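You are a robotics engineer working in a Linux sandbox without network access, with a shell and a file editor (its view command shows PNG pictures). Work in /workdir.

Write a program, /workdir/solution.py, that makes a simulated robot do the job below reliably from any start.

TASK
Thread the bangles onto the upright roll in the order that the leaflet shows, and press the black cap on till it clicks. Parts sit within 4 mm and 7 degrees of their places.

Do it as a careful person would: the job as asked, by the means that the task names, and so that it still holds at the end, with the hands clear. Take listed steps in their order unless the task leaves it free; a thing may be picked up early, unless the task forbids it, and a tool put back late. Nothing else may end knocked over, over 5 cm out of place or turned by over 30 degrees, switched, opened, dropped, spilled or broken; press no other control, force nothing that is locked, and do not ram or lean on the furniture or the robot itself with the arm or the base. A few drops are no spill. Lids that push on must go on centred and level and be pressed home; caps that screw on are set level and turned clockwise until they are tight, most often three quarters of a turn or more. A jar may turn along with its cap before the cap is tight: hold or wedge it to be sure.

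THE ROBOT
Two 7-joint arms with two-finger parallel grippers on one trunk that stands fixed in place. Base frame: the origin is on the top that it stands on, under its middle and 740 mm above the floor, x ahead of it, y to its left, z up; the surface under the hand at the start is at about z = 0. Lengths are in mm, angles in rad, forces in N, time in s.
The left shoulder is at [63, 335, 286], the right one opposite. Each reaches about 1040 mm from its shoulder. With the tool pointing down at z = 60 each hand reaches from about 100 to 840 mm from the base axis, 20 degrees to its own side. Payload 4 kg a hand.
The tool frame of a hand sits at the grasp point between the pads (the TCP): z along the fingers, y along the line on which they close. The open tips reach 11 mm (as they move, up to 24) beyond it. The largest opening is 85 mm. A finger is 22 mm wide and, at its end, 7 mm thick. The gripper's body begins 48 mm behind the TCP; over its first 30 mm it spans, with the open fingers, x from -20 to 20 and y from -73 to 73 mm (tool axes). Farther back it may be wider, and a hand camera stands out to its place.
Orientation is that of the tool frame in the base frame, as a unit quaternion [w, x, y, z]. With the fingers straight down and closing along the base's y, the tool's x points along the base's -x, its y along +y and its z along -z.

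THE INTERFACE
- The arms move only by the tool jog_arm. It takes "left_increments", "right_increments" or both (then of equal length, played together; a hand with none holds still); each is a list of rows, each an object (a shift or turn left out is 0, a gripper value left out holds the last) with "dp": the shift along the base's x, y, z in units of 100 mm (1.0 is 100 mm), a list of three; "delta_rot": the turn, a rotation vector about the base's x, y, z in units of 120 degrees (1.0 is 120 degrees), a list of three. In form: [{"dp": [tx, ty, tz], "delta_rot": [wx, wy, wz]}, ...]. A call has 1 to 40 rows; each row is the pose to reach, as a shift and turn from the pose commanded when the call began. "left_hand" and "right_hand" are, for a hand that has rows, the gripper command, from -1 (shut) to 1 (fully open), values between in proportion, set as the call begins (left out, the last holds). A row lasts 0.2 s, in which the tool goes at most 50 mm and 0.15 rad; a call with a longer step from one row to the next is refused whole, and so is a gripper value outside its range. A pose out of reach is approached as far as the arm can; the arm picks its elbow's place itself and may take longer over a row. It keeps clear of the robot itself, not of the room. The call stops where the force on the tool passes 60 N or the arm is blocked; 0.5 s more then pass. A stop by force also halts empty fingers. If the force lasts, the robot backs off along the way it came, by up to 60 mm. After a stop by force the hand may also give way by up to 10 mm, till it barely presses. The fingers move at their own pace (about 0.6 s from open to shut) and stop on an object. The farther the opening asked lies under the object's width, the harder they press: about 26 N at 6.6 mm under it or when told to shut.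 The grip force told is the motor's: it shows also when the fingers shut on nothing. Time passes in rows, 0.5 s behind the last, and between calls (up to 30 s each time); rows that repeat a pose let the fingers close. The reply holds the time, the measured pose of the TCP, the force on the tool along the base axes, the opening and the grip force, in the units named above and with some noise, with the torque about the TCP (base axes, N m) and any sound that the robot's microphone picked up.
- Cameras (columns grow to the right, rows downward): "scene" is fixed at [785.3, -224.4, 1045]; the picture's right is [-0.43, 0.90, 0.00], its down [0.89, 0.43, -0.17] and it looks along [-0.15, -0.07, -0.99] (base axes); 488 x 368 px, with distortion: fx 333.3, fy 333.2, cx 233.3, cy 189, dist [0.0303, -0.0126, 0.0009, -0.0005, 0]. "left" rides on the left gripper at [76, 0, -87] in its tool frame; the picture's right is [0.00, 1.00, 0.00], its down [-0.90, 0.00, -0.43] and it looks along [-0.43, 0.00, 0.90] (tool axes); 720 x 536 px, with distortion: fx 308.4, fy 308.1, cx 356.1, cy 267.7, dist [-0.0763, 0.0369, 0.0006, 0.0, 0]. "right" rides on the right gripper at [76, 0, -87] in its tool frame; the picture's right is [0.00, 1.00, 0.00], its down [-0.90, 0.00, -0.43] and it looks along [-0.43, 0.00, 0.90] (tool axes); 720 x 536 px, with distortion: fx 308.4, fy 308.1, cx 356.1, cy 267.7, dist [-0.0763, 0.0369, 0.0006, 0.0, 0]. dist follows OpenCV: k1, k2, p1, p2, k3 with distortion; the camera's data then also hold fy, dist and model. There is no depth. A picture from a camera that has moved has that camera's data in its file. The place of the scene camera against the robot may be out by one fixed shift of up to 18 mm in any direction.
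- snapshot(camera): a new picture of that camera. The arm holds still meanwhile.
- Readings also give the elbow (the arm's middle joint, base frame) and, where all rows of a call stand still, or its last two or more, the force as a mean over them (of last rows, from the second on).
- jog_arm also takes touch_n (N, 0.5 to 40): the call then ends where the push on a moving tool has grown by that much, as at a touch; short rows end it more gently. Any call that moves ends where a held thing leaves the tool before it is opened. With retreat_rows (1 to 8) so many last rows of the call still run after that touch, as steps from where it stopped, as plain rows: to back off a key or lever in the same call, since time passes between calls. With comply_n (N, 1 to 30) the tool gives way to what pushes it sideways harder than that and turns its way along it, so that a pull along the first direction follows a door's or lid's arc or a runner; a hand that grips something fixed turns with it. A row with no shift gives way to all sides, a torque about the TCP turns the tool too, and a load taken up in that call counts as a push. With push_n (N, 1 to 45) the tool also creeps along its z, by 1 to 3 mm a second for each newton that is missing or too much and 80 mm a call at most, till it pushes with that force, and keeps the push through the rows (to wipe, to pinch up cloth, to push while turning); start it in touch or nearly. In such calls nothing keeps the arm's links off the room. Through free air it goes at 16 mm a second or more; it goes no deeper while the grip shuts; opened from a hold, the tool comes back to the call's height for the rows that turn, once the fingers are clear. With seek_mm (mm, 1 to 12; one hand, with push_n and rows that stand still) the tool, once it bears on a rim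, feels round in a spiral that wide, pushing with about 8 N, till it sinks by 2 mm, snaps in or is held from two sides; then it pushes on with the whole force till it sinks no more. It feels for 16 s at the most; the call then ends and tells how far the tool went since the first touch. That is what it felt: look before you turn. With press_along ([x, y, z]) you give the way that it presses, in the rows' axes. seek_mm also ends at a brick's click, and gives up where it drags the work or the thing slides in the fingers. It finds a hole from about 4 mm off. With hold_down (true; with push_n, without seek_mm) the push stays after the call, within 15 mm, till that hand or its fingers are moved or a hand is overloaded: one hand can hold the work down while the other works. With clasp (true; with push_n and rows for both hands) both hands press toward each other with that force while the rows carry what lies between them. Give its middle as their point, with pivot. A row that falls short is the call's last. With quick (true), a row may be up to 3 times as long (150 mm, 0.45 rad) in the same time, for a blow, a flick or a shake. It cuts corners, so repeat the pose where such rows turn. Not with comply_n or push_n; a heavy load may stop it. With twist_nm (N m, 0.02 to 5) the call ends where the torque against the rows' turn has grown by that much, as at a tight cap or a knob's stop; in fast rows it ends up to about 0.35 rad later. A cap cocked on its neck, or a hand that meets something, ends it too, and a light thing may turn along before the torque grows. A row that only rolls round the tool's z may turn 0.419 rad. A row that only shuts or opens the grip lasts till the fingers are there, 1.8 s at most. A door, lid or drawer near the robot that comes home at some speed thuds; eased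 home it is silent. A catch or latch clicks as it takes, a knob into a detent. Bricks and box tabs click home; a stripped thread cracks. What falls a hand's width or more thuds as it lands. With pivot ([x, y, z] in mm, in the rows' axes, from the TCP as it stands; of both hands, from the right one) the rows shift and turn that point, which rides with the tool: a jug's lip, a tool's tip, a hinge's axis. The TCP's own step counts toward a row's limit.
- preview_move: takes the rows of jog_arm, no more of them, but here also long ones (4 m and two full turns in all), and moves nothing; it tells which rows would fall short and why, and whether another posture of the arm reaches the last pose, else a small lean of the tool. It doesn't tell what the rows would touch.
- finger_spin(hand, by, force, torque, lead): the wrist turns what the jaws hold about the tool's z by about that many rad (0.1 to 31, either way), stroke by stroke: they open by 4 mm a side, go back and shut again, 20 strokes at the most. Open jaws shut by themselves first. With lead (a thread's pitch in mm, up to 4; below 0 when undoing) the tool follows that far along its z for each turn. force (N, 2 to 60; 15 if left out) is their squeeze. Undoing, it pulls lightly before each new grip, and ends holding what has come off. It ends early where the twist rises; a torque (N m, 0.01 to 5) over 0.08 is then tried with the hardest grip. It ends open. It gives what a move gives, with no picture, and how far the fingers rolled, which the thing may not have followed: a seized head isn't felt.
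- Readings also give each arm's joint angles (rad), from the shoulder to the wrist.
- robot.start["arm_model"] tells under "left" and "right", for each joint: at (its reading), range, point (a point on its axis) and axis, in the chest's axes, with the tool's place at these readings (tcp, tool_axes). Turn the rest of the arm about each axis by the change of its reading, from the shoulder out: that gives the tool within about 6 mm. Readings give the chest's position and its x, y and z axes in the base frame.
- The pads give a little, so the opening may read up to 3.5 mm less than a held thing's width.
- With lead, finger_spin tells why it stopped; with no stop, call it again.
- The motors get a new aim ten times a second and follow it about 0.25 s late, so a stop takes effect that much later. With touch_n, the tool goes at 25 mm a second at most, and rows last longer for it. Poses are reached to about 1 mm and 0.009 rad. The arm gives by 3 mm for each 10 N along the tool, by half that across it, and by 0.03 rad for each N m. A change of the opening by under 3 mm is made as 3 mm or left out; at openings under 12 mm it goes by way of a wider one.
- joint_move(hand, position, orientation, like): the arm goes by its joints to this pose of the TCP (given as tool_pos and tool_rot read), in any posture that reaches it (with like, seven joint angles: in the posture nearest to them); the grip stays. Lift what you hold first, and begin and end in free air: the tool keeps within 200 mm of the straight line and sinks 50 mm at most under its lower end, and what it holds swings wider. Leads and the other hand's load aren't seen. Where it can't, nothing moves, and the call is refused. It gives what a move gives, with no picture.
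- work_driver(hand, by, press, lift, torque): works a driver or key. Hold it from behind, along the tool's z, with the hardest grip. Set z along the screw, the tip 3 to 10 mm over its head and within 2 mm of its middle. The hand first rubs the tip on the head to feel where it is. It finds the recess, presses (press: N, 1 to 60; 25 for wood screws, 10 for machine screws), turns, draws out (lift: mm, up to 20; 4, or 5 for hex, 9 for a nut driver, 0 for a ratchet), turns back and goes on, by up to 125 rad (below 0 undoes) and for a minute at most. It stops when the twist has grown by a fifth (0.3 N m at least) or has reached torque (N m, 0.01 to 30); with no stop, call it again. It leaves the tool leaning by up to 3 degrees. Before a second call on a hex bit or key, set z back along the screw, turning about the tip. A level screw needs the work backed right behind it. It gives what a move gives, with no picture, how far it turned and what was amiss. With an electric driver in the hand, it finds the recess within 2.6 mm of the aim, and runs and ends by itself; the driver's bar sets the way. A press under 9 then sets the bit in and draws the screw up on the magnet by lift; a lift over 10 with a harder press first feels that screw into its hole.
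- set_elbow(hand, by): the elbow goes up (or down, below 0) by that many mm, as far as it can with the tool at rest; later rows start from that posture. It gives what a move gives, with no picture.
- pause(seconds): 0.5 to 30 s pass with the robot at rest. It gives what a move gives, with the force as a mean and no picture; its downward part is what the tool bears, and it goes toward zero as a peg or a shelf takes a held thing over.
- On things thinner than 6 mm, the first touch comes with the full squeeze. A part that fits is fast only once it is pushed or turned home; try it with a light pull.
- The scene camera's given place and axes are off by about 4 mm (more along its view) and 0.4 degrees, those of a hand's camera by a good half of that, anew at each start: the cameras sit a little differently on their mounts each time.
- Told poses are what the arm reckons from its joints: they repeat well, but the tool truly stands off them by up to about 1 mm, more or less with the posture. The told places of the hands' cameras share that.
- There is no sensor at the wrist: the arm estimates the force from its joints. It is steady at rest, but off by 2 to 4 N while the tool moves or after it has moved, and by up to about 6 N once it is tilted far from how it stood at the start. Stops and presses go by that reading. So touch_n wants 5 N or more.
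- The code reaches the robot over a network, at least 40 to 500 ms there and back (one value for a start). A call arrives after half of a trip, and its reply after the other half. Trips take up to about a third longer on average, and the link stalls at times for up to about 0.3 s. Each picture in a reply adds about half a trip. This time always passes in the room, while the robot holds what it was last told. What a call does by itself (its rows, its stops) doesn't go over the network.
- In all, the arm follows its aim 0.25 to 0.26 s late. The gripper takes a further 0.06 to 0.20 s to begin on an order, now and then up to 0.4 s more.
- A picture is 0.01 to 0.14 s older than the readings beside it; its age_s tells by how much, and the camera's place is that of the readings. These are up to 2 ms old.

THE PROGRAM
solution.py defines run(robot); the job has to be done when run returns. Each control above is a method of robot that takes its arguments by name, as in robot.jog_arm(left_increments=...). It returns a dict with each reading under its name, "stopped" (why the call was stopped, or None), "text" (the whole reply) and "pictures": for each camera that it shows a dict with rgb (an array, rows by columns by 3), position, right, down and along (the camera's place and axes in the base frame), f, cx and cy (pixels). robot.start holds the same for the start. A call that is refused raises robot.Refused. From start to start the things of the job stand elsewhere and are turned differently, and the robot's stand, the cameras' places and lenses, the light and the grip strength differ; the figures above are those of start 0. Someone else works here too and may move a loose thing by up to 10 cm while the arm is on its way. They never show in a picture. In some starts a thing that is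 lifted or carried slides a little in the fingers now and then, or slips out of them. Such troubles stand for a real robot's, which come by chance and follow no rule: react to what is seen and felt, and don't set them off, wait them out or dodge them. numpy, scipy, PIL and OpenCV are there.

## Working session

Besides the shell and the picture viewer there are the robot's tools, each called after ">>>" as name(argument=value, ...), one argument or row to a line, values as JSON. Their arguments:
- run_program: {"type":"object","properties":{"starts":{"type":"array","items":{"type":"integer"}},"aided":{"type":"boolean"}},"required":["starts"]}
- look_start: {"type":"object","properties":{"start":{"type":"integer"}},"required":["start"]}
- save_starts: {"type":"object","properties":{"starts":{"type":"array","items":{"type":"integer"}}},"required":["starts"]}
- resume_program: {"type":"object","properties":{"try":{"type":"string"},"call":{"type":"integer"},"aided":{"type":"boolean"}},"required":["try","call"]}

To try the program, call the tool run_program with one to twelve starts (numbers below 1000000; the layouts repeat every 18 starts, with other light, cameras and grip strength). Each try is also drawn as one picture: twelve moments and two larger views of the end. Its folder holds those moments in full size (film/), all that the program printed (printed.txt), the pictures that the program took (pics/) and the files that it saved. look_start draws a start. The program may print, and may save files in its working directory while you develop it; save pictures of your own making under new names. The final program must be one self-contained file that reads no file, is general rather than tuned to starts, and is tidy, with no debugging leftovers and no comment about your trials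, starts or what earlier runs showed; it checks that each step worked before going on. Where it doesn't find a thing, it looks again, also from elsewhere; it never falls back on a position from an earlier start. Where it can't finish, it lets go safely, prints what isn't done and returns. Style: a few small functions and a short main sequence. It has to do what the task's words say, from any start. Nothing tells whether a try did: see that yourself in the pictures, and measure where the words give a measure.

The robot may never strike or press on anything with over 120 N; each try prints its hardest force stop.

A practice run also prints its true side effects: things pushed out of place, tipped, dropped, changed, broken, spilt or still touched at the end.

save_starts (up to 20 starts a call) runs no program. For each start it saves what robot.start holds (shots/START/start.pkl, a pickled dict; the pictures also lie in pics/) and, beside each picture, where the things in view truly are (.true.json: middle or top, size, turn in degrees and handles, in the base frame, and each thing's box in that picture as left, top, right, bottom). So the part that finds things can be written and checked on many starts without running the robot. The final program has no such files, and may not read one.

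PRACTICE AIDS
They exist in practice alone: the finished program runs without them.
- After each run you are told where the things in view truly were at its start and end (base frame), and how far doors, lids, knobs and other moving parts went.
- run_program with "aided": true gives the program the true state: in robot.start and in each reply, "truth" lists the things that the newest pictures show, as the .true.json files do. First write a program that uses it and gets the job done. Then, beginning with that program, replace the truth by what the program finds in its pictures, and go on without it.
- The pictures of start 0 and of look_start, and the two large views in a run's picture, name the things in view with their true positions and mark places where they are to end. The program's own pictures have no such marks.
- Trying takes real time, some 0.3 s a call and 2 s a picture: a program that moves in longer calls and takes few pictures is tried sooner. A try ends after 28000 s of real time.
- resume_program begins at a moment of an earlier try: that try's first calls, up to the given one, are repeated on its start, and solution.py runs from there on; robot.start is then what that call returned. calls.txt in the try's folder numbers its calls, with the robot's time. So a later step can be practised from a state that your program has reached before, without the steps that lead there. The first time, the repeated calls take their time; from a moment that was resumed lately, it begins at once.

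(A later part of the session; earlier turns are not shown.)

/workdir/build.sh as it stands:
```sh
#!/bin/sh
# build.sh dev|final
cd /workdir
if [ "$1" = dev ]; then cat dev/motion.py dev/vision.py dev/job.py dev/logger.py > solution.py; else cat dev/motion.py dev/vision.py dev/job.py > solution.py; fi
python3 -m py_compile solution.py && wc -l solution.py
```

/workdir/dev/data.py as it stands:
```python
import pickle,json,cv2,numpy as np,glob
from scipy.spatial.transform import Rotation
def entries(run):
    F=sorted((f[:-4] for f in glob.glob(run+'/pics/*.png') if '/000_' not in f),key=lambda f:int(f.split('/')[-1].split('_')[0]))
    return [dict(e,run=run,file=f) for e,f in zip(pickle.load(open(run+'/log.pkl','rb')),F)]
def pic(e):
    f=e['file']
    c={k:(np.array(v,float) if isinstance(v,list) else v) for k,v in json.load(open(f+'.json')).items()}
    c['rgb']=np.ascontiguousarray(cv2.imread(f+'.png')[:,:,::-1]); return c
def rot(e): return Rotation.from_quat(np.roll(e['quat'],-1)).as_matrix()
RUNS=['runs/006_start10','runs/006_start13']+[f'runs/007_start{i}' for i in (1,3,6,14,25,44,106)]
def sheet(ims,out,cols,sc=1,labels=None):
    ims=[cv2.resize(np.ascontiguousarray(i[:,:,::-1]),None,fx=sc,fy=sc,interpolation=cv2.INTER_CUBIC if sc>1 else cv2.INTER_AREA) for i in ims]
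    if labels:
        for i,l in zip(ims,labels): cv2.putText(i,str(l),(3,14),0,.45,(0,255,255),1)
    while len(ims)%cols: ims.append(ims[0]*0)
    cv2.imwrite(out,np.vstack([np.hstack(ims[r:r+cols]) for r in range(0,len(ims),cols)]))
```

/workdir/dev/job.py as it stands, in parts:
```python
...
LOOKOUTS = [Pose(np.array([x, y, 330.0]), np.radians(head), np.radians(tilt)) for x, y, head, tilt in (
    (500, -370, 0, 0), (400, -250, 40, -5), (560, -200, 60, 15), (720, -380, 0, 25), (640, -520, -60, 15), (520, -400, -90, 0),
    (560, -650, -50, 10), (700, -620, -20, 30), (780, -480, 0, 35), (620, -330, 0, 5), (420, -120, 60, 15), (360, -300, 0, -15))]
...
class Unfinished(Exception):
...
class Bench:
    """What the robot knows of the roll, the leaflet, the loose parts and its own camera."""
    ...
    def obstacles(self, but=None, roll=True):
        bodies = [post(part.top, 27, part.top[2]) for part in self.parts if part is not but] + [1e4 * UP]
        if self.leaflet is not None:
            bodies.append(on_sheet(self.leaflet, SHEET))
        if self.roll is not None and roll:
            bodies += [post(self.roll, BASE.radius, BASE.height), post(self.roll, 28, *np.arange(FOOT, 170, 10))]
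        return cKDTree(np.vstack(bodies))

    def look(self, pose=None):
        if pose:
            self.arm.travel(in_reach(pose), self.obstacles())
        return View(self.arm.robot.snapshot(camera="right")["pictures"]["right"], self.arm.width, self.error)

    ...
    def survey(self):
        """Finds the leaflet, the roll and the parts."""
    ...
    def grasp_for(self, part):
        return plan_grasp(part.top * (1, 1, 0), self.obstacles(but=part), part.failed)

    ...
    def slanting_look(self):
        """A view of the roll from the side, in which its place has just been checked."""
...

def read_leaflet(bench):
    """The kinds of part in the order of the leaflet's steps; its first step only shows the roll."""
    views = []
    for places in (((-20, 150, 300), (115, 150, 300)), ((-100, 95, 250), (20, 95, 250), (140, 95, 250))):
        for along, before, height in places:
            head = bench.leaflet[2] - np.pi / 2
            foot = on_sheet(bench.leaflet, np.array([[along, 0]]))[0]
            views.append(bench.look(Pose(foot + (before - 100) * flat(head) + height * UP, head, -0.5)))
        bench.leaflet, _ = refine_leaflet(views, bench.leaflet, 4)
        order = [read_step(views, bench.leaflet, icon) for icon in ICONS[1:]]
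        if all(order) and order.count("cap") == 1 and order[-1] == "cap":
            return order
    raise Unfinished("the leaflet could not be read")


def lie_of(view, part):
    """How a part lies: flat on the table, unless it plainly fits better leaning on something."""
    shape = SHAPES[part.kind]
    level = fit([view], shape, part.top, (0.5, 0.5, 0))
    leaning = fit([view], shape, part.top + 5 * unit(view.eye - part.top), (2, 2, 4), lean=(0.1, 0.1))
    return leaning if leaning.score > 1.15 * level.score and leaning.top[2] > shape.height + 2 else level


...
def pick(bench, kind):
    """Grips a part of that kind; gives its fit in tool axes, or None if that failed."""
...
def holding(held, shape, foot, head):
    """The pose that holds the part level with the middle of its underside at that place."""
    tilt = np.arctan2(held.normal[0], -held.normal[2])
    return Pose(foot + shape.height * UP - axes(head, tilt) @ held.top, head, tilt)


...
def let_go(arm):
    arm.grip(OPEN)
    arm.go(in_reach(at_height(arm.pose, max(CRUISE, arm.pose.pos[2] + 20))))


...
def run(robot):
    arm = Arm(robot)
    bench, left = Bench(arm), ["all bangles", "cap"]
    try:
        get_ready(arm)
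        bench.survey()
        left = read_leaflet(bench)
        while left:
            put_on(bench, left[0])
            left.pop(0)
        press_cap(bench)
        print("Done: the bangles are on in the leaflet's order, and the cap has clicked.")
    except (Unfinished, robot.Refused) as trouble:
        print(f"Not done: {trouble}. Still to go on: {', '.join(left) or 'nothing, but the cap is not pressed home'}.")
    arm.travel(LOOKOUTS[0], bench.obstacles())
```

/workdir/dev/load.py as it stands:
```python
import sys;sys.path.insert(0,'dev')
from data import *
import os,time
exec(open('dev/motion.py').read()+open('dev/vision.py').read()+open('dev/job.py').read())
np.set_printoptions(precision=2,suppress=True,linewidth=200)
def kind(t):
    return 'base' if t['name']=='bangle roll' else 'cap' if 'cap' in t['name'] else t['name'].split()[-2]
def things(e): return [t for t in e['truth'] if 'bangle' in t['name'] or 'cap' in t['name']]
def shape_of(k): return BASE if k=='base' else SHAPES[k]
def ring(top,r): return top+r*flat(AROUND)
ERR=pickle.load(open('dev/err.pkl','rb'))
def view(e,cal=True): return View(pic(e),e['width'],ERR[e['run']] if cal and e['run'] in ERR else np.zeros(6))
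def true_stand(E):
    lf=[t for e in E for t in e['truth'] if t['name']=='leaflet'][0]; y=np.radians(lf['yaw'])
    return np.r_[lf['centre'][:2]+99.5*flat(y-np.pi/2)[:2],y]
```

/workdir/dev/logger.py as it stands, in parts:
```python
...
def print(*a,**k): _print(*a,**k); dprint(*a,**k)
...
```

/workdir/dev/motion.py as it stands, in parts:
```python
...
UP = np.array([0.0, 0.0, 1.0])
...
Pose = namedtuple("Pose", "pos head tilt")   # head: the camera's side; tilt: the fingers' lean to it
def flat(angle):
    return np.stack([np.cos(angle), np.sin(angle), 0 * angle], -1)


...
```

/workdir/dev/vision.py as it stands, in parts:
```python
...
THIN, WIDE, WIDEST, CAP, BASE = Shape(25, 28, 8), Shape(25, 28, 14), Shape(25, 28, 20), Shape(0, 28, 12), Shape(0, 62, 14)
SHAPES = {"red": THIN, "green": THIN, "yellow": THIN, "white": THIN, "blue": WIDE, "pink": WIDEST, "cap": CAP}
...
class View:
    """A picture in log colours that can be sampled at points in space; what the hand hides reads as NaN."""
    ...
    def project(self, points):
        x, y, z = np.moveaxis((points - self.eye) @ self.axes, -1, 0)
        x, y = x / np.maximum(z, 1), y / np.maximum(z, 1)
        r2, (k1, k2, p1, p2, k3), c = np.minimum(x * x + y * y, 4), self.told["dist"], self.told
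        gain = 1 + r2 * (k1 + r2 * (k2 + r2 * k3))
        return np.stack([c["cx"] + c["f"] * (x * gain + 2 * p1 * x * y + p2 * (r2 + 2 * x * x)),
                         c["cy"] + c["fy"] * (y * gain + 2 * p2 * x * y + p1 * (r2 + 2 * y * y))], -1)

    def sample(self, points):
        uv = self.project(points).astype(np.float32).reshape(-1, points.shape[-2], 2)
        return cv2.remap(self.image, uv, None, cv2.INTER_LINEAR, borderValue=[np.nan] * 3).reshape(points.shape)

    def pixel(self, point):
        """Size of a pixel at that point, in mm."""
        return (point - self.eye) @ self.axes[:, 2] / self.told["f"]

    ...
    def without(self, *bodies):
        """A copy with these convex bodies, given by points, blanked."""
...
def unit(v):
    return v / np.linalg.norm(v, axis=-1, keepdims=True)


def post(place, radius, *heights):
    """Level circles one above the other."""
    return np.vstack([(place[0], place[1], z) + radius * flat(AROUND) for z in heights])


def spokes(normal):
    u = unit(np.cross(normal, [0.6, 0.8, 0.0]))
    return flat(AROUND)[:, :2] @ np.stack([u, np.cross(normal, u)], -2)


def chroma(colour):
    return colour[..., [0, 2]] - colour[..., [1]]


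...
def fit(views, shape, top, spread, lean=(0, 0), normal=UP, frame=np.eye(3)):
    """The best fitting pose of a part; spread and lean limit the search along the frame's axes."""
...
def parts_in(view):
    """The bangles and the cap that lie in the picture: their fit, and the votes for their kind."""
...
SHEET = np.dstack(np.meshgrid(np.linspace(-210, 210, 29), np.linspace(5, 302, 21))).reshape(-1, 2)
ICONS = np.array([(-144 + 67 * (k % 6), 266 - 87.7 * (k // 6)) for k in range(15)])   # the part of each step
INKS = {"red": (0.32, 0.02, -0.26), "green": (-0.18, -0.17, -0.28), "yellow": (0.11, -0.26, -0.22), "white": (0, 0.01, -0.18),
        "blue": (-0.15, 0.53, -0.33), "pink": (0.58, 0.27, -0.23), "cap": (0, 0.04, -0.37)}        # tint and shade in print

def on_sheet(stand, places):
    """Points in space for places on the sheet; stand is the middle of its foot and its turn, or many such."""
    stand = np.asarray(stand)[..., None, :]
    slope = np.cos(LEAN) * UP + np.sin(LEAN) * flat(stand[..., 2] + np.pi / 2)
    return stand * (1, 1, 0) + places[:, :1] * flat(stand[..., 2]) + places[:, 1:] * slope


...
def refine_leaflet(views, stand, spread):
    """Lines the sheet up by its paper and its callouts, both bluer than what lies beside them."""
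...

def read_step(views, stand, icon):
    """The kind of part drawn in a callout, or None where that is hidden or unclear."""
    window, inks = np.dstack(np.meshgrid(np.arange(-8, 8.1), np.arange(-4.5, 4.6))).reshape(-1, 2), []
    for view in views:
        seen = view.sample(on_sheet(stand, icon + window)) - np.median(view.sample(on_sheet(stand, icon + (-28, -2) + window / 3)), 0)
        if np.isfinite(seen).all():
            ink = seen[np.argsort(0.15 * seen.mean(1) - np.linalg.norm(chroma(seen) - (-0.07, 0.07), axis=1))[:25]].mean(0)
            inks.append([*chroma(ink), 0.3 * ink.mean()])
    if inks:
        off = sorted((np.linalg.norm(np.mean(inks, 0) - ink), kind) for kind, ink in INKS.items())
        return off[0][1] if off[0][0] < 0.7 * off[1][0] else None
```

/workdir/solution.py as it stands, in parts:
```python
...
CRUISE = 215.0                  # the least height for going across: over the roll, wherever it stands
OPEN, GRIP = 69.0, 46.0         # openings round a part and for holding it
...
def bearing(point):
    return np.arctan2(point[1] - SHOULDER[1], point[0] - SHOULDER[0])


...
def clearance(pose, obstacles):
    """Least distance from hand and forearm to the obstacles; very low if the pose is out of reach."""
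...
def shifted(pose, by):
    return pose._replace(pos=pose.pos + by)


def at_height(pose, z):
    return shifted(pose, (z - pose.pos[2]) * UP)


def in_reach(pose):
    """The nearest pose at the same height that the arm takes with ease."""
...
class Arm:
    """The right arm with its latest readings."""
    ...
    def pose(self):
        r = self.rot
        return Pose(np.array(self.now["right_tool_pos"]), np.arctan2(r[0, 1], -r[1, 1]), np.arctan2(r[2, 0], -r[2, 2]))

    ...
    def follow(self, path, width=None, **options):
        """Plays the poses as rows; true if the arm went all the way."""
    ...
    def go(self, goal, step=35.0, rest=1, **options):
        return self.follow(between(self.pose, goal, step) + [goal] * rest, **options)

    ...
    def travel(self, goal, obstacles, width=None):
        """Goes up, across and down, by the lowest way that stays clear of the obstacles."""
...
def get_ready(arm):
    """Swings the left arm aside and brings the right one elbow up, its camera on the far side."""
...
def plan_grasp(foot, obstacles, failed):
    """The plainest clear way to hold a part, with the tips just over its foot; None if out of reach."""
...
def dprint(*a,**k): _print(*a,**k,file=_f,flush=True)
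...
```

```bash
cd /workdir; python3 - <<'E'
s=open('dev/vision.py').read()
a=s.index("def read_step(")
s=s[:a]+'''def read_step(views, stand, callout):
    """The kind of part that a step draws over its arrow, or None where that is hidden or unclear."""
    def ink(view, low):
        band = callout + [(x, y - low) for x in (-32, -30, -28, -19, -17, -15) for y in (-1, 0, 1)]
        paper = callout + [(x, y) for x in (-2, 4) for y in (-16, -24)]
        seen = np.subtract(*(np.median(view.sample(on_sheet(stand, places)), 0) for places in (band, paper)))
        return [*chroma(seen), 0.3 * seen.mean()]
    inks = np.array([ink(view, low) for view in views for low in range(35, 41)])
    inks = inks[np.isfinite(inks).all(1)]
    off = sorted((np.linalg.norm(inks - printed, axis=1).min(initial=9), kind) for kind, printed in INKS.items())
    return off[0][1] if off[0][0] < min(0.1, 0.7 * off[1][0]) else None
'''
a=s.index("INKS = "); b=s.index("def on_sheet")
s=s[:a]+'''INKS = {"red": (0.59, 0, -0.31), "green": (-0.31, -0.37, -0.32), "yellow": (0.17, -0.47, -0.23), "white": (0, 0, -0.13),
        "blue": (-0.16, 0.55, -0.31), "pink": (0.6, 0.27, -0.19), "cap": (0, 0.05, -0.39)}        # tint and shade in print


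'''+s[b:]
s=s.replace("ICONS","CALLOUTS").replace("   # the part of each step","")
open('dev/vision.py','w').write(s)
s=open('dev/job.py').read()
a=s.index("def read_leaflet("); b=s.index("def lie_of")
s=s[:a]+'''def read_leaflet(bench, places):
    """The kinds of part in the order of the leaflet's steps, or None; its first step only shows the roll."""
    head, views = bench.leaflet[2] - np.pi / 2, []
    for along, before, height in places:
        foot = on_sheet(bench.leaflet, np.array([[along, 0]]))[0]
        views.append(bench.look(Pose(foot + before * flat(head) + height * UP, head, -0.5)))
    bench.leaflet, _ = refine_leaflet(views, bench.leaflet, 4)
    order = [read_step(views, bench.leaflet, callout) for callout in CALLOUTS[1:]]
    return order if all(order) and order.count("cap") == 1 and order[-1] == "cap" else None


def study(bench):
    """Looks round the table and reads the leaflet, from nearer if need be."""
    for places in ([(-20, 50, 300), (115, 50, 300)], [(-100, -5, 250), (20, -5, 250), (140, -5, 250)]):
        bench.survey()
        order = read_leaflet(bench, places)
        if order:
            return order
    raise Unfinished("the leaflet could not be read")


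'''+s[b:]
s=s.replace("        bench.survey()\n        left = read_leaflet(bench)\n","        left = study(bench)\n")
open('dev/job.py','w').write(s)
E
cat > dev/t_leaf.py <<'E'
exec(open('dev/load.py').read())
import glob
ORDER='blue red green yellow white red pink red white yellow green red blue cap'.split()
D={d['run']:d for i in(0,1) for d in pickle.load(open(f'/tmp/leaf{i}.pkl','rb'))}
for run in D:
    E=entries(run); L=[View(pic(e),e['width'],e['error']) for e in E if e['tag'].startswith('read_leaflet')]; st=D[run]['st']; out=[]
    for V,off in [(L[:2],0),(L[2:],0),(L[:2],1.3),(L[:2],-1.3)]:
        if V:
            s=refine_leaflet(V,st+(2,2,0),4)[0] if V is not L[:2] and len(V)==3 else st
            out.append([(k,r) for k,(o,c) in enumerate(zip(ORDER,CALLOUTS[1:])) for r in [read_step(V,s,c+(off,off*1.5))] if r!=o])
    if any(out): print(run,out)
E
python3 dev/t_leaf.py; sed -n '150,166p;208,240p' runs/010_start3/dev.txt | grep -v note_roll | cut -c1-210;  sed -n '70,84p' runs/010_start14/dev.txt | grep -v note_roll | cut -c1-210
```

```text
runs/008_start0 [[], [(2, None)], [(11, None)], [(11, None)]]
runs/010_start16 [[], [], [(11, None)], [(1, None), (11, None)]]
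runs/010_start1 [[], [], [(11, None)]]
runs/010_start25 [[], [], [], [(11, None)]]
note -> [green[ 569. -151.]m5.2 yellow[ 468. -106.]m11.9] 
lie_of -> Fit([ 468.4 -105.8    8. ] n[  0.   0. 100.] s0.40) err [-0.6  0.2] z 4.0 tilt 0
  #76 jog_a t171.5 [ 468.3 -105.5   61.6] F [-1.1 -0.5  0.8] w 69.6
  #77 jog_a t173.9 [ 468.6 -106.4   20.9] F [-1.4  1.4 -0.1] w 69.6
  #78 jog_a t175.1 [ 468.6 -106.4   21. ] F [-1.3  1.6  0.4] w 45.5
  #79 jog_a t176.3 [ 468.6 -106.4   21. ] F [-1.3  1.6  0.1] w 69.6
  #80 jog_a t178.3 [ 468.4 -106.7  215.4] F [-1.4  1.6 -1. ] w 69.6
pick -> None 
find -> yellow[ 468. -106.]m11.9 
  #81 jog_a t180.6 [ 468.9 -105.1  214.5] F [0.  0.7 0.5] w 69.6
  #82 PIC 26 close_in pick put_on
note -> [green[ 570. -151.]m5.7 yellow[ 387. -135.]m1.6 white[ 448. -211.]m8.9 white[ 378. -285.]m8.0] 
  #83 jog_a t182.8 [ 469.  -105.2  214.5] F [-0.1  0.8  0.6] w 69.6
  #84 jog_a t183.8 [ 468.6 -105.1  235.3] F [-0.8  1.9 -1.5] w 69.6
pick -> None 
find -> yellow[ 387. -135.]m1.6 
  #106 PIC 33 close_in pick put_on
note -> [white[ 448. -210.]m18.1 white[ 378. -284.]m15.1 green[ 569. -151.]m8.2] 
lie_of -> Fit([ 448.1 -210.1    8. ] n[  0.   0. 100.] s0.35) err [-0.9 -0.1] z 4.0 tilt 0
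  #107 jog_a t232.3 [ 448.1 -210.6   61.6] F [-1.3 -0.3 -0.6] w 69.6
  #108 jog_a t234.7 [ 449.  -209.7   21.8] F [-1.5 -1.3  1.5] w 69.6
  #109 jog_a t235.9 [ 449.  -209.7   21.9] F [-1.4 -1.4  1.6] w 56.0
pick -> Fit([-1.   0.1 13.9] n[   0.4    0.3 -100. ] s0.35) 
  #110 jog_a t238.3 [ 518.7 -310.9  215.2] F [ 0.4  0.1 -0.1] w 45.5 !! heard: thud stopped in row 10 (right hand): the held thing left the tool; the commanded pose is now the measured one
  #111 jog_a t242.2 [ 639.3 -524.5  214.5] F [0.3 1.8 0.2] w 45.5
  #112 PIC 34 slanting_look is_on put_on
note -> [red[ 653. -577.]m4.9 red[ 793. -428.]m12.3 blue[ 722. -512.]m13.3 red[ 651. -322.]m26.5] 
stack_top -> 58.0 
is_on -> False 
find -> white[ 378. -284.]m15.1 
  #113 jog_a t247.4 [ 377.7 -283.7  215.1] F [-1.   0.4 -0.4] w 69.6
  #114 PIC 35 close_in pick put_on
note -> [white[ 489. -265.]m0.1 white[ 377. -284.]m15.9] 
  #115 jog_a t249.1 [ 377.9 -284.2  215. ] F [-1.   0.9  0.3] w 69.6
  #116 jog_a t256.1 [ 376.7 -284.3   62.1] F [-0.5  0.1  2.4] w 69.6
  #117 PIC 36 close_in pick put_on
note -> [white[ 489. -265.]m0.3 white[ 377. -284.]m19.0] 
lie_of -> Fit([ 377.5 -284.     8. ] n[  0.   0. 100.] s0.34) 
  #118 jog_a t257.9 [ 378.2 -284.    62.3] F [-1.6 -0.6  1.9] w 69.6
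  #119 jog_a t260.3 [ 376.7 -283.8   20.9] F [ 0.3 -0.1  1.8] w 69.6
  #120 jog_a t261.5 [ 377.  -283.5   21.4] F [-0.2  0.5  1.9] w 55.3
pick -> Fit([ 0.4  0.5 13.4] n[  -0.     0.2 -100. ] s0.34) 
  #121 jog_a t265.5 [ 616.7 -451.6  212.4] F [-0.3  0.5  0.4] w 55.3
  #122 PIC 37 thread put_on run
===== red
find -> red[ 651. -677.]m9.2 
  #37 jog_a t90.8 [ 642.5 -672.6  215.4] F [-0.1  0.2  0.4] w 68.8
  #38 PIC 14 close_in pick put_on
note -> [yellow[ 740. -609.]m10.4 green[ 869. -527.]m6.4 red[ 776. -410.]m9.3 red[ 651. -677.]m9.6 red[ 514. -493.]m10.4 cap[ 544. -595.]m54.0 yellow[ 695. -364.]m11.5 white[ 413. -441.]m8.7] 
  #39 jog_a t93.1 [ 643.5 -671.   215.9] F [-0.2  0.3 -0.3] w 68.8
  #40 jog_a t100.1 [ 650.4 -676.5   60.4] F [ 0.3 -0.5  0.6] w 68.8
  #41 PIC 15 close_in pick put_on
note -> [red[ 713. -684.]m0.6 yellow[ 740. -609.]m13.9] 
  #42 jog_a t102.0 [ 650.6 -676.6   60.6] F [ 0.3 -0.5  0.5] w 68.8
  #43 jog_a t103.8 [ 642.3 -671.4  215.6] F [ 0.  -0.2 -0.1] w 68.8
pick -> None 
find -> red[ 514. -493.]m10.4 
```

```bash
cd /workdir; python3 - <<'E'
s=open('dev/vision.py').read()
s=s.replace("min(0.1, 0.7 * off[1][0])","min(0.15, 0.7 * off[1][0])")
open('dev/vision.py','w').write(s)
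s=open('dev/job.py').read()
s=s.replace('''    for places in ([(-20, 50, 300), (115, 50, 300)], [(-100, -5, 250), (20, -5, 250), (140, -5, 250)]):
        bench.survey()
        order = read_leaflet(bench, places)''','''    places = [(-20, 50, 300), (115, 50, 300), (-100, -5, 250), (20, -5, 250), (140, -5, 250)]
    for count in (2, 5):
        bench.survey()
        order = read_leaflet(bench, places[:count])''')
open('dev/job.py','w').write(s)
E
cat > dev/h_drop.py <<'E'


def _run(robot):
    arm=Arm(robot); bench=Bench(arm); get_ready(arm); bench.survey(); bench.error=bench.error
    rng=np.random.default_rng(int(abs(robot.start['right_tool_pos'][0])*10))
    def shot(tag,pose=None):
        v=bench.look(pose); robot.log[-1]['tag']=tag; return v
    def drop(part,target,tag):
        kind=part.kind; bench.find=lambda k: part
        held=pick(bench,kind)
        if not held: return
        before=[tuple(t['centre']) for t in shot('w',LOOKOUTS[0]) and robot.truth]
        if not arm.holds: return
        head=bearing(target); pose=holding(held,SHAPES[kind],np.r_[target[:2],197],head); pose=in_reach(pose._replace(tilt=pose.tilt+rng.uniform(-.1,.1)))
        arm.travel(pose,bench.obstacles(roll=False)); arm.follow([arm.pose]*8,OPEN)
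        shot('dropped '+tag,Pose(np.r_[target[:2],290],head,0))
        new=[t for t in robot.truth if kind in t['name'] and min(np.linalg.norm(np.subtract(t['centre'],c)) for c in before)>1.5]
        dprint('DROP',tag,kind,target[:2],[(t['centre'],t['tilt'],np.round(np.subtract(t['centre'],target)[:2])) for t in new])
        if new:
            c=np.array(min(new,key=lambda t:np.linalg.norm((t['centre']-target)[:2]))['centre'])
            g=plan_grasp(c*(1,1,0),bench.obstacles(),[])
            if g:
                shot('dhigh '+tag,at_height(g,CRUISE))
                if c[2]<60 and clearance(shifted(g,50*UP),bench.obstacles())>5: arm.go(shifted(g,50*UP),touch_n=8); shot('dlow '+tag); let_go(arm)
                if c[2]>60: bench.slanting_look(); robot.log[-1]['tag']='dside '+tag
            return c
    rings=sorted([p for p in bench.parts if p.kind!='cap' and len(p.sightings)>1 and bench.grasp_for(p)],key=lambda p:np.linalg.norm(p.top-bench.roll))
    cap=[p for p in bench.parts if p.kind=='cap'][0]; under,movers=rings[:4],rings[4:]
    free=[]
    for p,u in zip(movers[:4],under):
        free.append(p.top.copy()); drop(p,u.top+rng.uniform(5,45)*flat(rng.uniform(0,6.3)),'ring')
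    for k,p in enumerate(movers[4:7]):
        free.append(p.top.copy()); drop(p,bench.roll+rng.uniform(35,85)*flat(k*2.1+rng.uniform(0,.5)),'base')
    drop(cap,min(free,key=lambda f:np.linalg.norm(f-bench.roll)),'cap')
    for p in movers[7:9]:
        c=drop(p,bench.roll+rng.uniform(8,22)*flat(rng.uniform(0,6.3)),'top')
        if c is not None and c[2]>60: break
    shot('end',LOOKOUTS[0])
E
cp dev/job.py /tmp/job_v2.py; ./build.sh final; cp solution.py dev/solution_good1.py; ./build.sh dev; cat dev/h_drop.py >> solution.py; python3 -m py_compile solution.py
```

```text
781 solution.py
851 solution.py
```

>>> run_program(
  starts=[0,2,9,15],
  aided=true,
)

```text
start 0: the program ran to its end; ended at 346 s after 169 calls; force stops 0; side effects: none; picture: runs/011_start0/film.png
truly, at the start (base frame, mm): bangle roll middle [580.0, -407.0, 81.0], turned 135.0 degrees; wide blue bangle middle [505.0, -180.0, 7.0], turned -62.0 degrees; red bangle middle [684.0, -543.0, 4.0], turned 17.0 degrees; green bangle middle [860.0, -442.0, 4.0], turned -58.0 degrees; yellow bangle middle [427.0, -467.0, 4.0], turned 18.0 degrees; white bangle middle [771.0, -373.0, 4.0], turned 26.0 degrees; red bangle middle [732.0, -468.0, 4.0], turned -35.0 degrees; wide pink bangle middle [436.0, -285.0, 10.0], turned -55.0 degrees; red bangle middle [675.0, -719.0, 4.0], turned 5.0 degrees; white bangle middle [363.0, -376.0, 4.0], turned 173.0 degrees; yellow bangle middle [751.0, -634.0, 4.0], turned -157.0 degrees; green bangle middle [666.0, -319.0, 4.0], turned 141.0 degrees; red bangle middle [557.0, -104.0, 4.0], turned -177.0 degrees; wide blue bangle middle [631.0, -613.0, 7.0], turned -42.0 degrees; black roll cap middle [539.0, -563.0, 7.0],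 turned -155.0 degrees; leaflet middle [372.0, -642.0, 133.0], turned 134.0 degrees
truly, at the end (base frame, mm): 
truly, parts that move: air knob turns from 0 (shut) to 90 (open) degrees: 0 at the start, 0 to 0 on the way, 0 at the end

start 2: the program ran to its end; ended at 410 s after 199 calls; force stops 0; side effects: none; picture: runs/011_start2/film.png
truly, at the start (base frame, mm): bangle roll middle [611.0, -419.0, 81.0], turned 140.0 degrees; wide blue bangle middle [750.0, -335.0, 7.0], turned 8.0 degrees; red bangle middle [719.0, -245.0, 4.0], turned 52.0 degrees; green bangle middle [857.0, -400.0, 4.0], turned 66.0 degrees; yellow bangle middle [634.0, -173.0, 4.0], turned 95.0 degrees; white bangle middle [580.0, -276.0, 4.0], turned 40.0 degrees; red bangle middle [835.0, -591.0, 4.0], turned 147.0 degrees; wide pink bangle middle [497.0, -313.0, 10.0], turned -166.0 degrees; red bangle middle [628.0, -590.0, 4.0], turned 131.0 degrees; white bangle middle [453.0, -461.0, 4.0], turned 139.0 degrees; yellow bangle middle [525.0, -511.0, 4.0], turned 116.0 degrees; green bangle middle [440.0, -187.0, 4.0], turned -92.0 degrees; red bangle middle [369.0, -345.0, 4.0], turned -13.0 degrees; wide blue bangle middle [698.0, -636.0, 7.0], turned -153.0 degrees; black roll cap middle [745.0, -515.0, 7.0], turned -84.0 degrees; leaflet middle [337.0, -606.0, 133.0], turned 130.0 degrees
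truly, at the end (base frame, mm): bangle roll middle [611.0, -419.0, 81.0], turned 140.0 degrees; wide blue bangle middle [751.0, -334.0, 7.0], turned 8.0 degrees; red bangle middle [484.0, -241.0, 4.0], turned -41.0 degrees; green bangle middle [722.0, -406.0, 4.0], turned 61.0 degrees; yellow bangle middle [563.0, -378.0, 15.0], turned 35.0 degrees; white bangle middle [579.0, -276.0, 4.0], turned 41.0 degrees; red bangle middle [225.0, -43.0, 4.0], turned -5.0 degrees; wide pink bangle middle [498.0, -313.0, 10.0], turned -166.0 degrees; red bangle middle [579.0, -257.0, 11.0], turned 143.0 degrees; white bangle middle [484.0, -376.0, 4.0], turned 139.0 degrees; yellow bangle middle [525.0, -511.0, 4.0], turned 116.0 degrees; green bangle middle [548.0, -217.0, 10.0], turned -141.0 degrees; red bangle middle [586.0, -510.0, 4.0], turned -15.0 degrees; wide blue bangle middle [698.0, -355.0, 7.0], turned -146.0 degrees; black roll cap middle [423.0, -449.0, 7.0], turned -126.0 degrees; leaflet middle [337.0, -606.0, 133.0], turned 130.0 degrees
truly, parts that move: air knob turns from 0 (shut) to 90 (open) degrees: 0 at the start, 0 to 0 on the way, 0 at the end

start 9: the program ran to its end; ended at 308 s after 148 calls; force stops 0; side effects: none; picture: runs/011_start9/film.png
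truly, at the start (base frame, mm): bangle roll middle [597.0, -421.0, 81.0], turned 135.0 degrees; wide blue bangle middle [485.0, -217.0, 7.0], turned -4.0 degrees; red bangle middle [817.0, -360.0, 4.0], turned 105.0 degrees; green bangle middle [899.0, -450.0, 4.0], turned -9.0 degrees; yellow bangle middle [531.0, -307.0, 4.0], turned 130.0 degrees; white bangle middle [477.0, -377.0, 4.0], turned 24.0 degrees; red bangle middle [721.0, -317.0, 4.0], turned -4.0 degrees; wide pink bangle middle [332.0, -242.0, 10.0], turned -97.0 degrees; red bangle middle [620.0, -719.0, 4.0], turned -38.0 degrees; white bangle middle [384.0, -338.0, 4.0], turned 75.0 degrees; yellow bangle middle [514.0, -517.0, 4.0], turned -139.0 degrees; green bangle middle [604.0, -230.0, 4.0], turned 148.0 degrees; red bangle middle [411.0, -431.0, 4.0], turned -137.0 degrees; wide blue bangle middle [750.0, -464.0, 7.0], turned 26.0 degrees; black roll cap middle [657.0, -608.0, 7.0], turned -26.0 degrees; leaflet middle [334.0, -567.0, 133.0], turned 134.0 degrees
truly, at the end (base frame, mm): bangle roll middle [597.0, -421.0, 81.0], turned 135.0 degrees; wide blue bangle middle [547.0, -359.0, 16.0], turned -6.0 degrees; red bangle middle [782.0, -420.0, 11.0], turned 87.0 degrees; green bangle middle [790.0, -682.0, 4.0], turned -33.0 degrees; yellow bangle middle [530.0, -307.0, 4.0], turned 134.0 degrees; white bangle middle [477.0, -377.0, 4.0], turned 24.0 degrees; red bangle middle [632.0, -511.0, 4.0], turned 151.0 degrees; wide pink bangle middle [513.0, -558.0, 18.0], turned -46.0 degrees; red bangle middle [534.0, -588.0, 4.0], turned 26.0 degrees; white bangle middle [687.0, -386.0, 4.0], turned 86.0 degrees; yellow bangle middle [516.0, -514.0, 4.0], turned -139.0 degrees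; green bangle middle [547.0, -302.0, 11.0], turned 117.0 degrees; red bangle middle [449.0, -471.0, 4.0], turned -138.0 degrees; wide blue bangle middle [750.0, -464.0, 7.0], turned 26.0 degrees; black roll cap middle [696.0, -317.0, 7.0], turned 0.0 degrees; leaflet middle [334.0, -567.0, 133.0], turned 134.0 degrees
truly, parts that move: air knob turns from 0 (shut) to 90 (open) degrees: 0 at the start, 0 to 0 on the way, 0 at the end
Traceback (most recent call last):
  File "solution.py", line 848, in run
    try: _run(R)
         ~~~~^^^
  File "solution.py", line 887, in _run
    c=drop(p,bench.roll+rng.uniform(8,22)*flat(rng.uniform(0,6.3)),'top')
  File "solution.py", line 868, in drop
    new=[t for t in robot.truth if kind in t['name'] and min(np.linalg.norm(np.subtract(t['centre'],c)) for c in before)>1.5]
                                                         ~~~^^^^^^^^^^^^^^^^^^^^^^^^^^^^^^^^^^^^^^^^^^^^^^^^^^^^^^^^^^^^
ValueError: min() iterable argument is empty

start 15: the program ran to its end; ended at 404 s after 193 calls; force stops 0; side effects: none; picture: runs/011_start15/film.png
truly, at the start (base frame, mm): bangle roll middle [598.0, -421.0, 81.0], turned 135.0 degrees; wide blue bangle middle [399.0, -234.0, 7.0], turned -14.0 degrees; red bangle middle [734.0, -452.0, 4.0], turned -113.0 degrees; green bangle middle [788.0, -367.0, 4.0], turned -7.0 degrees; yellow bangle middle [650.0, -236.0, 4.0], turned -139.0 degrees; white bangle middle [531.0, -124.0, 4.0], turned 75.0 degrees; red bangle middle [687.0, -324.0, 4.0], turned -105.0 degrees; wide pink bangle middle [441.0, -321.0, 10.0], turned 133.0 degrees; red bangle middle [669.0, -591.0, 4.0], turned 173.0 degrees; white bangle middle [337.0, -303.0, 4.0], turned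 -101.0 degrees; yellow bangle middle [852.0, -464.0, 4.0], turned 2.0 degrees; green bangle middle [471.0, -502.0, 4.0], turned 42.0 degrees; red bangle middle [559.0, -304.0, 4.0], turned 34.0 degrees; wide blue bangle middle [546.0, -551.0, 7.0], turned -142.0 degrees; black roll cap middle [794.0, -556.0, 7.0], turned -65.0 degrees; leaflet middle [318.0, -593.0, 133.0], turned 133.0 degrees
truly, at the end (base frame, mm): 
truly, parts that move: air knob turns from 0 (shut) to 90 (open) degrees: 0 at the start, 0 to 0 on the way, 0 at the end
```

```bash
cd /workdir; grep -h DROP runs/011_*/dev.txt | cut -c1-150
```

```text
DROP ring pink [ 657.6 -356.1] [([714.0, -342.0, 10.0], 180, array([56., 14.]))]
DROP ring white [ 733.1 -499.7] [([715.0, -543.0, 9.0], 11, array([-18., -43.]))]
DROP ring blue [ 399.3 -470.3] [([368.0, -433.0, 7.0], 0, array([-31.,  37.]))]
DROP ring blue [ 683.4 -523.9] [([754.0, -550.0, 13.0], 168, array([ 71., -26.]))]
DROP base green [ 643.2 -406.4] [([663.0, -532.0, 10.0], 168, array([  20., -126.]))]
DROP base yellow [ 522.3 -361.5] []
DROP base red [ 546.2 -478.4] []
DROP cap cap [ 436.9 -288.1] []
DROP top red [ 565.5 -421.2] []
DROP ring green [ 536.  -333.6] [([579.0, -281.0, 9.0], 169, array([43., 53.]))]
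DROP ring red [ 697.7 -327.6] [([703.0, -332.0, 11.0], 14, array([ 5., -4.]))]
DROP ring pink [ 761.5 -461.8] [([670.0, -451.0, 19.0], 19, array([-92.,  11.]))]
DROP ring yellow [ 574.  -555.3] [([633.0, -571.0, 4.0], 0, array([ 59., -16.]))]
DROP base green [ 642.2 -403.1] [([654.0, -361.0, 16.0], 9, array([12., 42.]))]
DROP base yellow [ 565.8 -394.4] [([474.0, -359.0, 4.0], 0, array([-92.,  35.]))]
DROP base blue [ 589.9 -466.7] []
DROP cap cap [ 470.5 -503. ] []
DROP top white [ 581.2 -411.1] []
DROP top white [ 584.3 -431.7] []
DROP ring red [ 586.7 -263.9] [([582.0, -261.0, 11.0], 15, array([-5.,  3.]))]
DROP ring red [ 494.  -302.6] [([484.0, -241.0, 4.0], 180, array([-10.,  62.]))]
DROP ring blue [ 774.4 -348.3] [([698.0, -355.0, 7.0], 0, array([-76.,  -7.]))]
DROP base green [ 681.7 -398.5] [([722.0, -406.0, 4.0], 180, array([40., -8.]))]
DROP base yellow [ 553.9 -383.5] [([563.0, -378.0, 15.0], 156, array([9., 6.]))]
DROP base red [ 579.9 -484.2] [([586.0, -510.0, 4.0], 0, array([  6., -26.]))]
DROP cap cap [ 454.3 -459. ] [([423.0, -449.0, 7.0], 180, array([-31.,  10.]))]
DROP top red [ 613.9 -406.4] [([225.0, -43.0, 4.0], 0, array([-389.,  363.]))]
DROP top green [ 601.1 -402.8] [([548.0, -217.0, 10.0], 12, array([-53., 186.]))]
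DROP ring red [ 535.5 -500.7] []
DROP ring green [ 550.1 -323. ] []
DROP ring red [ 785.7 -441.8] []
DROP base white [ 674.6 -398.3] []
DROP base blue [ 560.7 -372.5] []
DROP base red [ 578.9 -461.8] []
DROP cap cap [ 720.8 -316. ] []
DROP top green [ 604.4 -427.9] []
```

```bash
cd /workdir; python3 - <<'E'
exec(open('dev/load.py').read())
import glob
ims=[];lab=[]
for run in sorted(glob.glob('runs/011_*')):
    E=entries(run); print(run,''.join('x' if e['truth'] else '.' for e in E))
    e=[e for e in E if e['tag'].split()[0] in('end','dropped')][-1]; ims.append(pic(e)['rgb']); lab.append(run[5:]+e['tag'])
sheet(ims,'v/a.png',2,1,lab)
E
```

```text
runs/011_start0 xxxxxxxxxxxxxxxxxxxxxxxxxxxxxxxxxxxxxx..............
runs/011_start15 xxxxxxxxxxxxxxxxxxxxxxxxxxxxxxxxxxxxxxxxxxxxx..............
runs/011_start2 xxxxxxxxxxxxxxxxxxxxxxxxxxxxxxxxxxxxxxxxxxxxxxxxxxxxxxxxxxxxx
runs/011_start9 xxxxxxxxx..................................x
```

View /workdir/v/a.png

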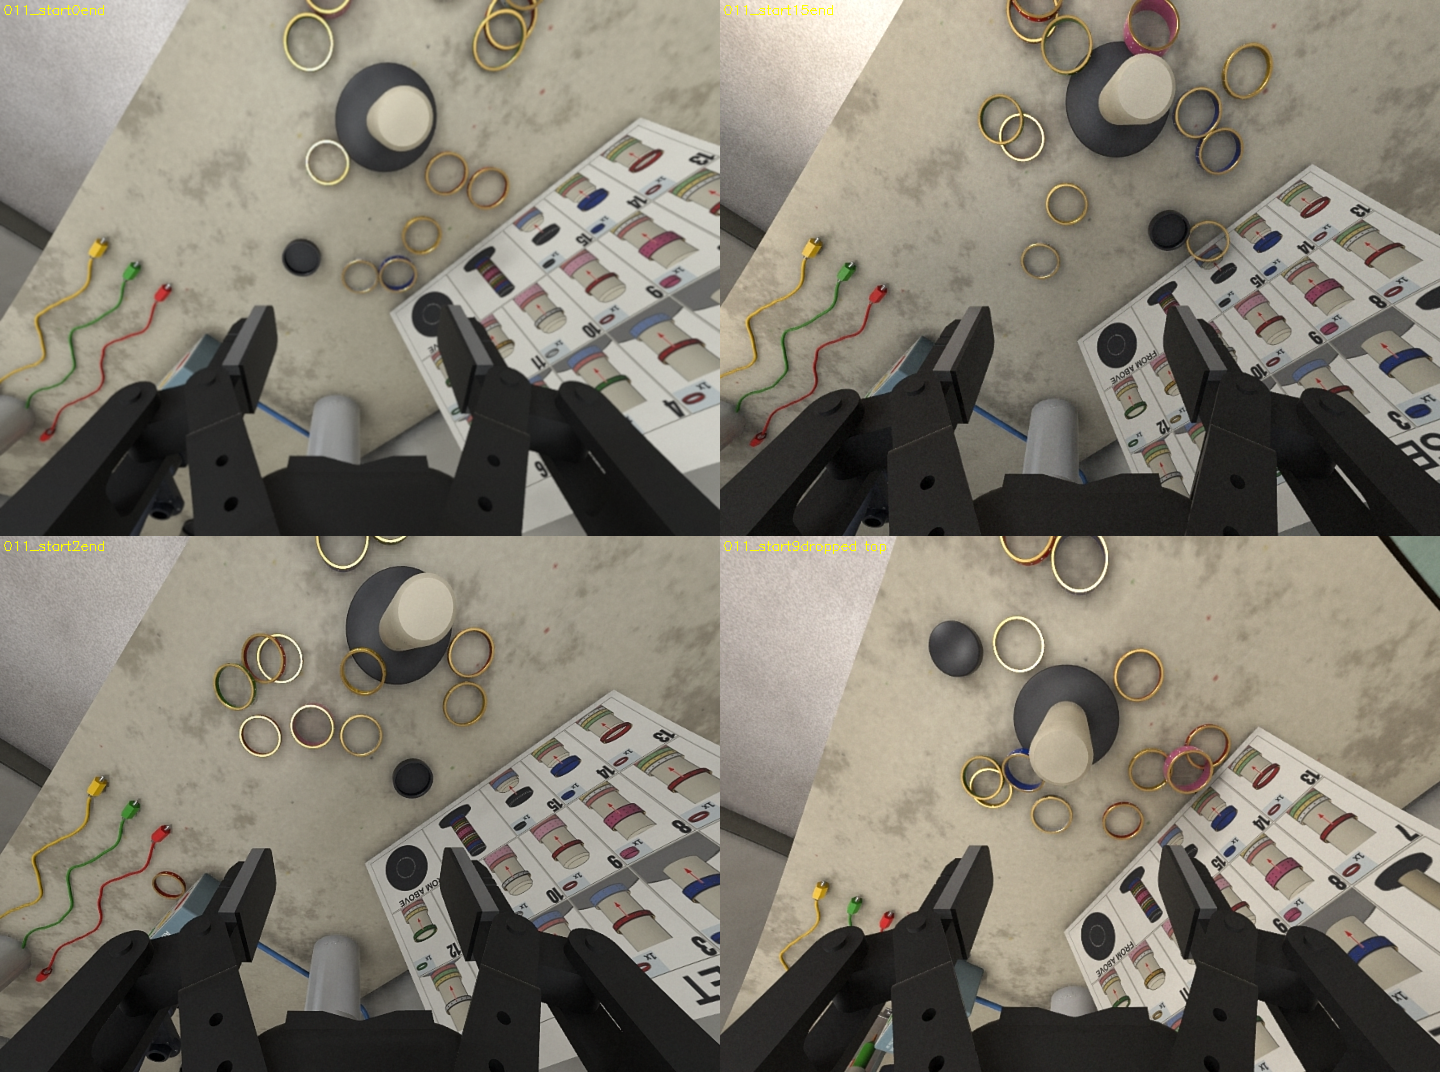

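```bash
cd /workdir; cat > dev/t_lean.py <<'E'
exec(open('dev/load.py').read())
import glob
def lie2(view, top):
    ray=unit(view.eye-top); frame=np.column_stack([spokes(ray)[0],spokes(ray)[12],ray])
    at=lambda z: view.eye+(top-view.eye)*(view.eye[2]-z)/(view.eye[2]-top[2])
    level=max(((fit([view],s,at(s.height),(1,1,0)),s) for s in (THIN,WIDE,WIDEST)),key=lambda x:x[0].score)
    lean=max(((fit([view],s,at(s.height+7),(2,2,4),(.13,.13),frame=frame),s) for s in (THIN,WIDE,WIDEST)),key=lambda x:x[0].score)
    return level,lean
for run in sorted(glob.glob('runs/011_*'))[int(sys.argv[1])::2]:
    E=entries(run); lf=on_sheet(true_stand(E),SHEET); found={}
    for i,e in enumerate(E):
        tag=e['tag'].split()[0]
        if not e['truth'] or tag not in('dropped','dhigh','dlow','end','w'): continue
        T=things(e); v=View(pic(e),e['width'],e['error']).without(lf,*[post(t['centre'],31,20,170) for t in T if kind(t)=='base'])
        L=[t for t in T if kind(t) not in('base','cap') and 3<t['tilt']<177 and np.isfinite(v.sample(ring(np.array(t['centre']),30))[:,0]).mean()>.7]
        if not L: continue
        P=parts_in(v)
        for t in L:
            c=np.array(t['centre']); k=kind(t); top=c+SHAPES[k].height/2*UP
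            f,vo=min(P,key=lambda p:np.linalg.norm(v.project(p[0].top)-v.project(top))); d=np.linalg.norm(v.project(f.top)-v.project(top))*v.pixel(top)
            found.setdefault((k,int(min(t['tilt'],180-t['tilt'])),int(c[2])),[]).append('-' if d>8 else list(SHAPES)[np.argmax(vo)][0])
            if tag=='dlow' and np.linalg.norm((c-e['pos'])[:2])<30:
                (a,sa),(b,sb)=lie2(v,f.top); print('  low',k,t['tilt'],'d',round(d),'level',sa.height,round(a.score,2),'lean',sb.height,round(b.score,2),round(np.degrees(np.arccos(b.normal[2]))),(b.top-b.normal*sb.height/2-c).round(1))
    print(run,{k:''.join(x) for k,x in found.items()})
E
export OMP_NUM_THREADS=1; python3 dev/t_lean.py 0 > /tmp/s0 2>&1 & python3 dev/t_lean.py 1 >/tmp/s1 2>&1; wait; cat /tmp/s0 /tmp/s1; python3 - <<'E'
exec(open('dev/load.py').read())
import glob
L=[e for run in sorted(glob.glob('runs/011_*')) for e in entries(run) if e['tag'].startswith('dlow')]
sheet([pic(e)['rgb'][180:380,240:480] for e in L][:18],'v/a.png',6,1.05,[e['run'][14:]+e['tag'][4:] for e in L])
E
```

```text
  low white 11 d 1 level 8 0.28 lean 8 0.33 11 [-0.6 -0.1 -1.3]
  low green 168 d 25 level 8 0.37 lean 8 0.38 3 [ 20.2 -10.9  -9.3]
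runs/011_start0 {('white', 11, 9): 'bwwbbwww', ('blue', 12, 13): 'pbwbb', ('green', 21, 312): '-', ('green', 12, 10): 'gb-b', ('yellow', 9, 310): '-'}
  low red 15 d 10 level 8 0.4 lean 20 0.44 38 [ 0.8 -4.8 -5.8]
  low green 12 d 3 level 8 0.37 lean 8 0.46 12 [-0.3 -0.1 -0.9]
runs/011_start2 {('red', 15, 11): 'rb---------------------', ('yellow', 24, 15): 'bbrryyrrwp', ('red', 14, 11): '-b--', ('green', 12, 10): 'gygy'}
  low green 169 d 2 level 14 0.34 lean 8 0.46 15 [ 0.3  0.3 -1.2]
  low red 14 d 12 level 8 0.46 lean 8 0.46 1 [-17.2   8.9  -9.4]
  low pink 19 d 6 level 14 0.25 lean 20 0.48 20 [-0.2  0.2 -0.8]
  low green 9 d 2 level 20 0.32 lean 8 0.46 9 [ 0.1  0.8 -0.6]
runs/011_start15 {('green', 11, 9): 'ybwyggyyyggwyygy', ('red', 14, 11): '----w------', ('pink', 19, 19): 'ybwppppr', ('green', 9, 16): 'bbwbbg'}
runs/011_start9 {('green', 14, 11): '-'}
```

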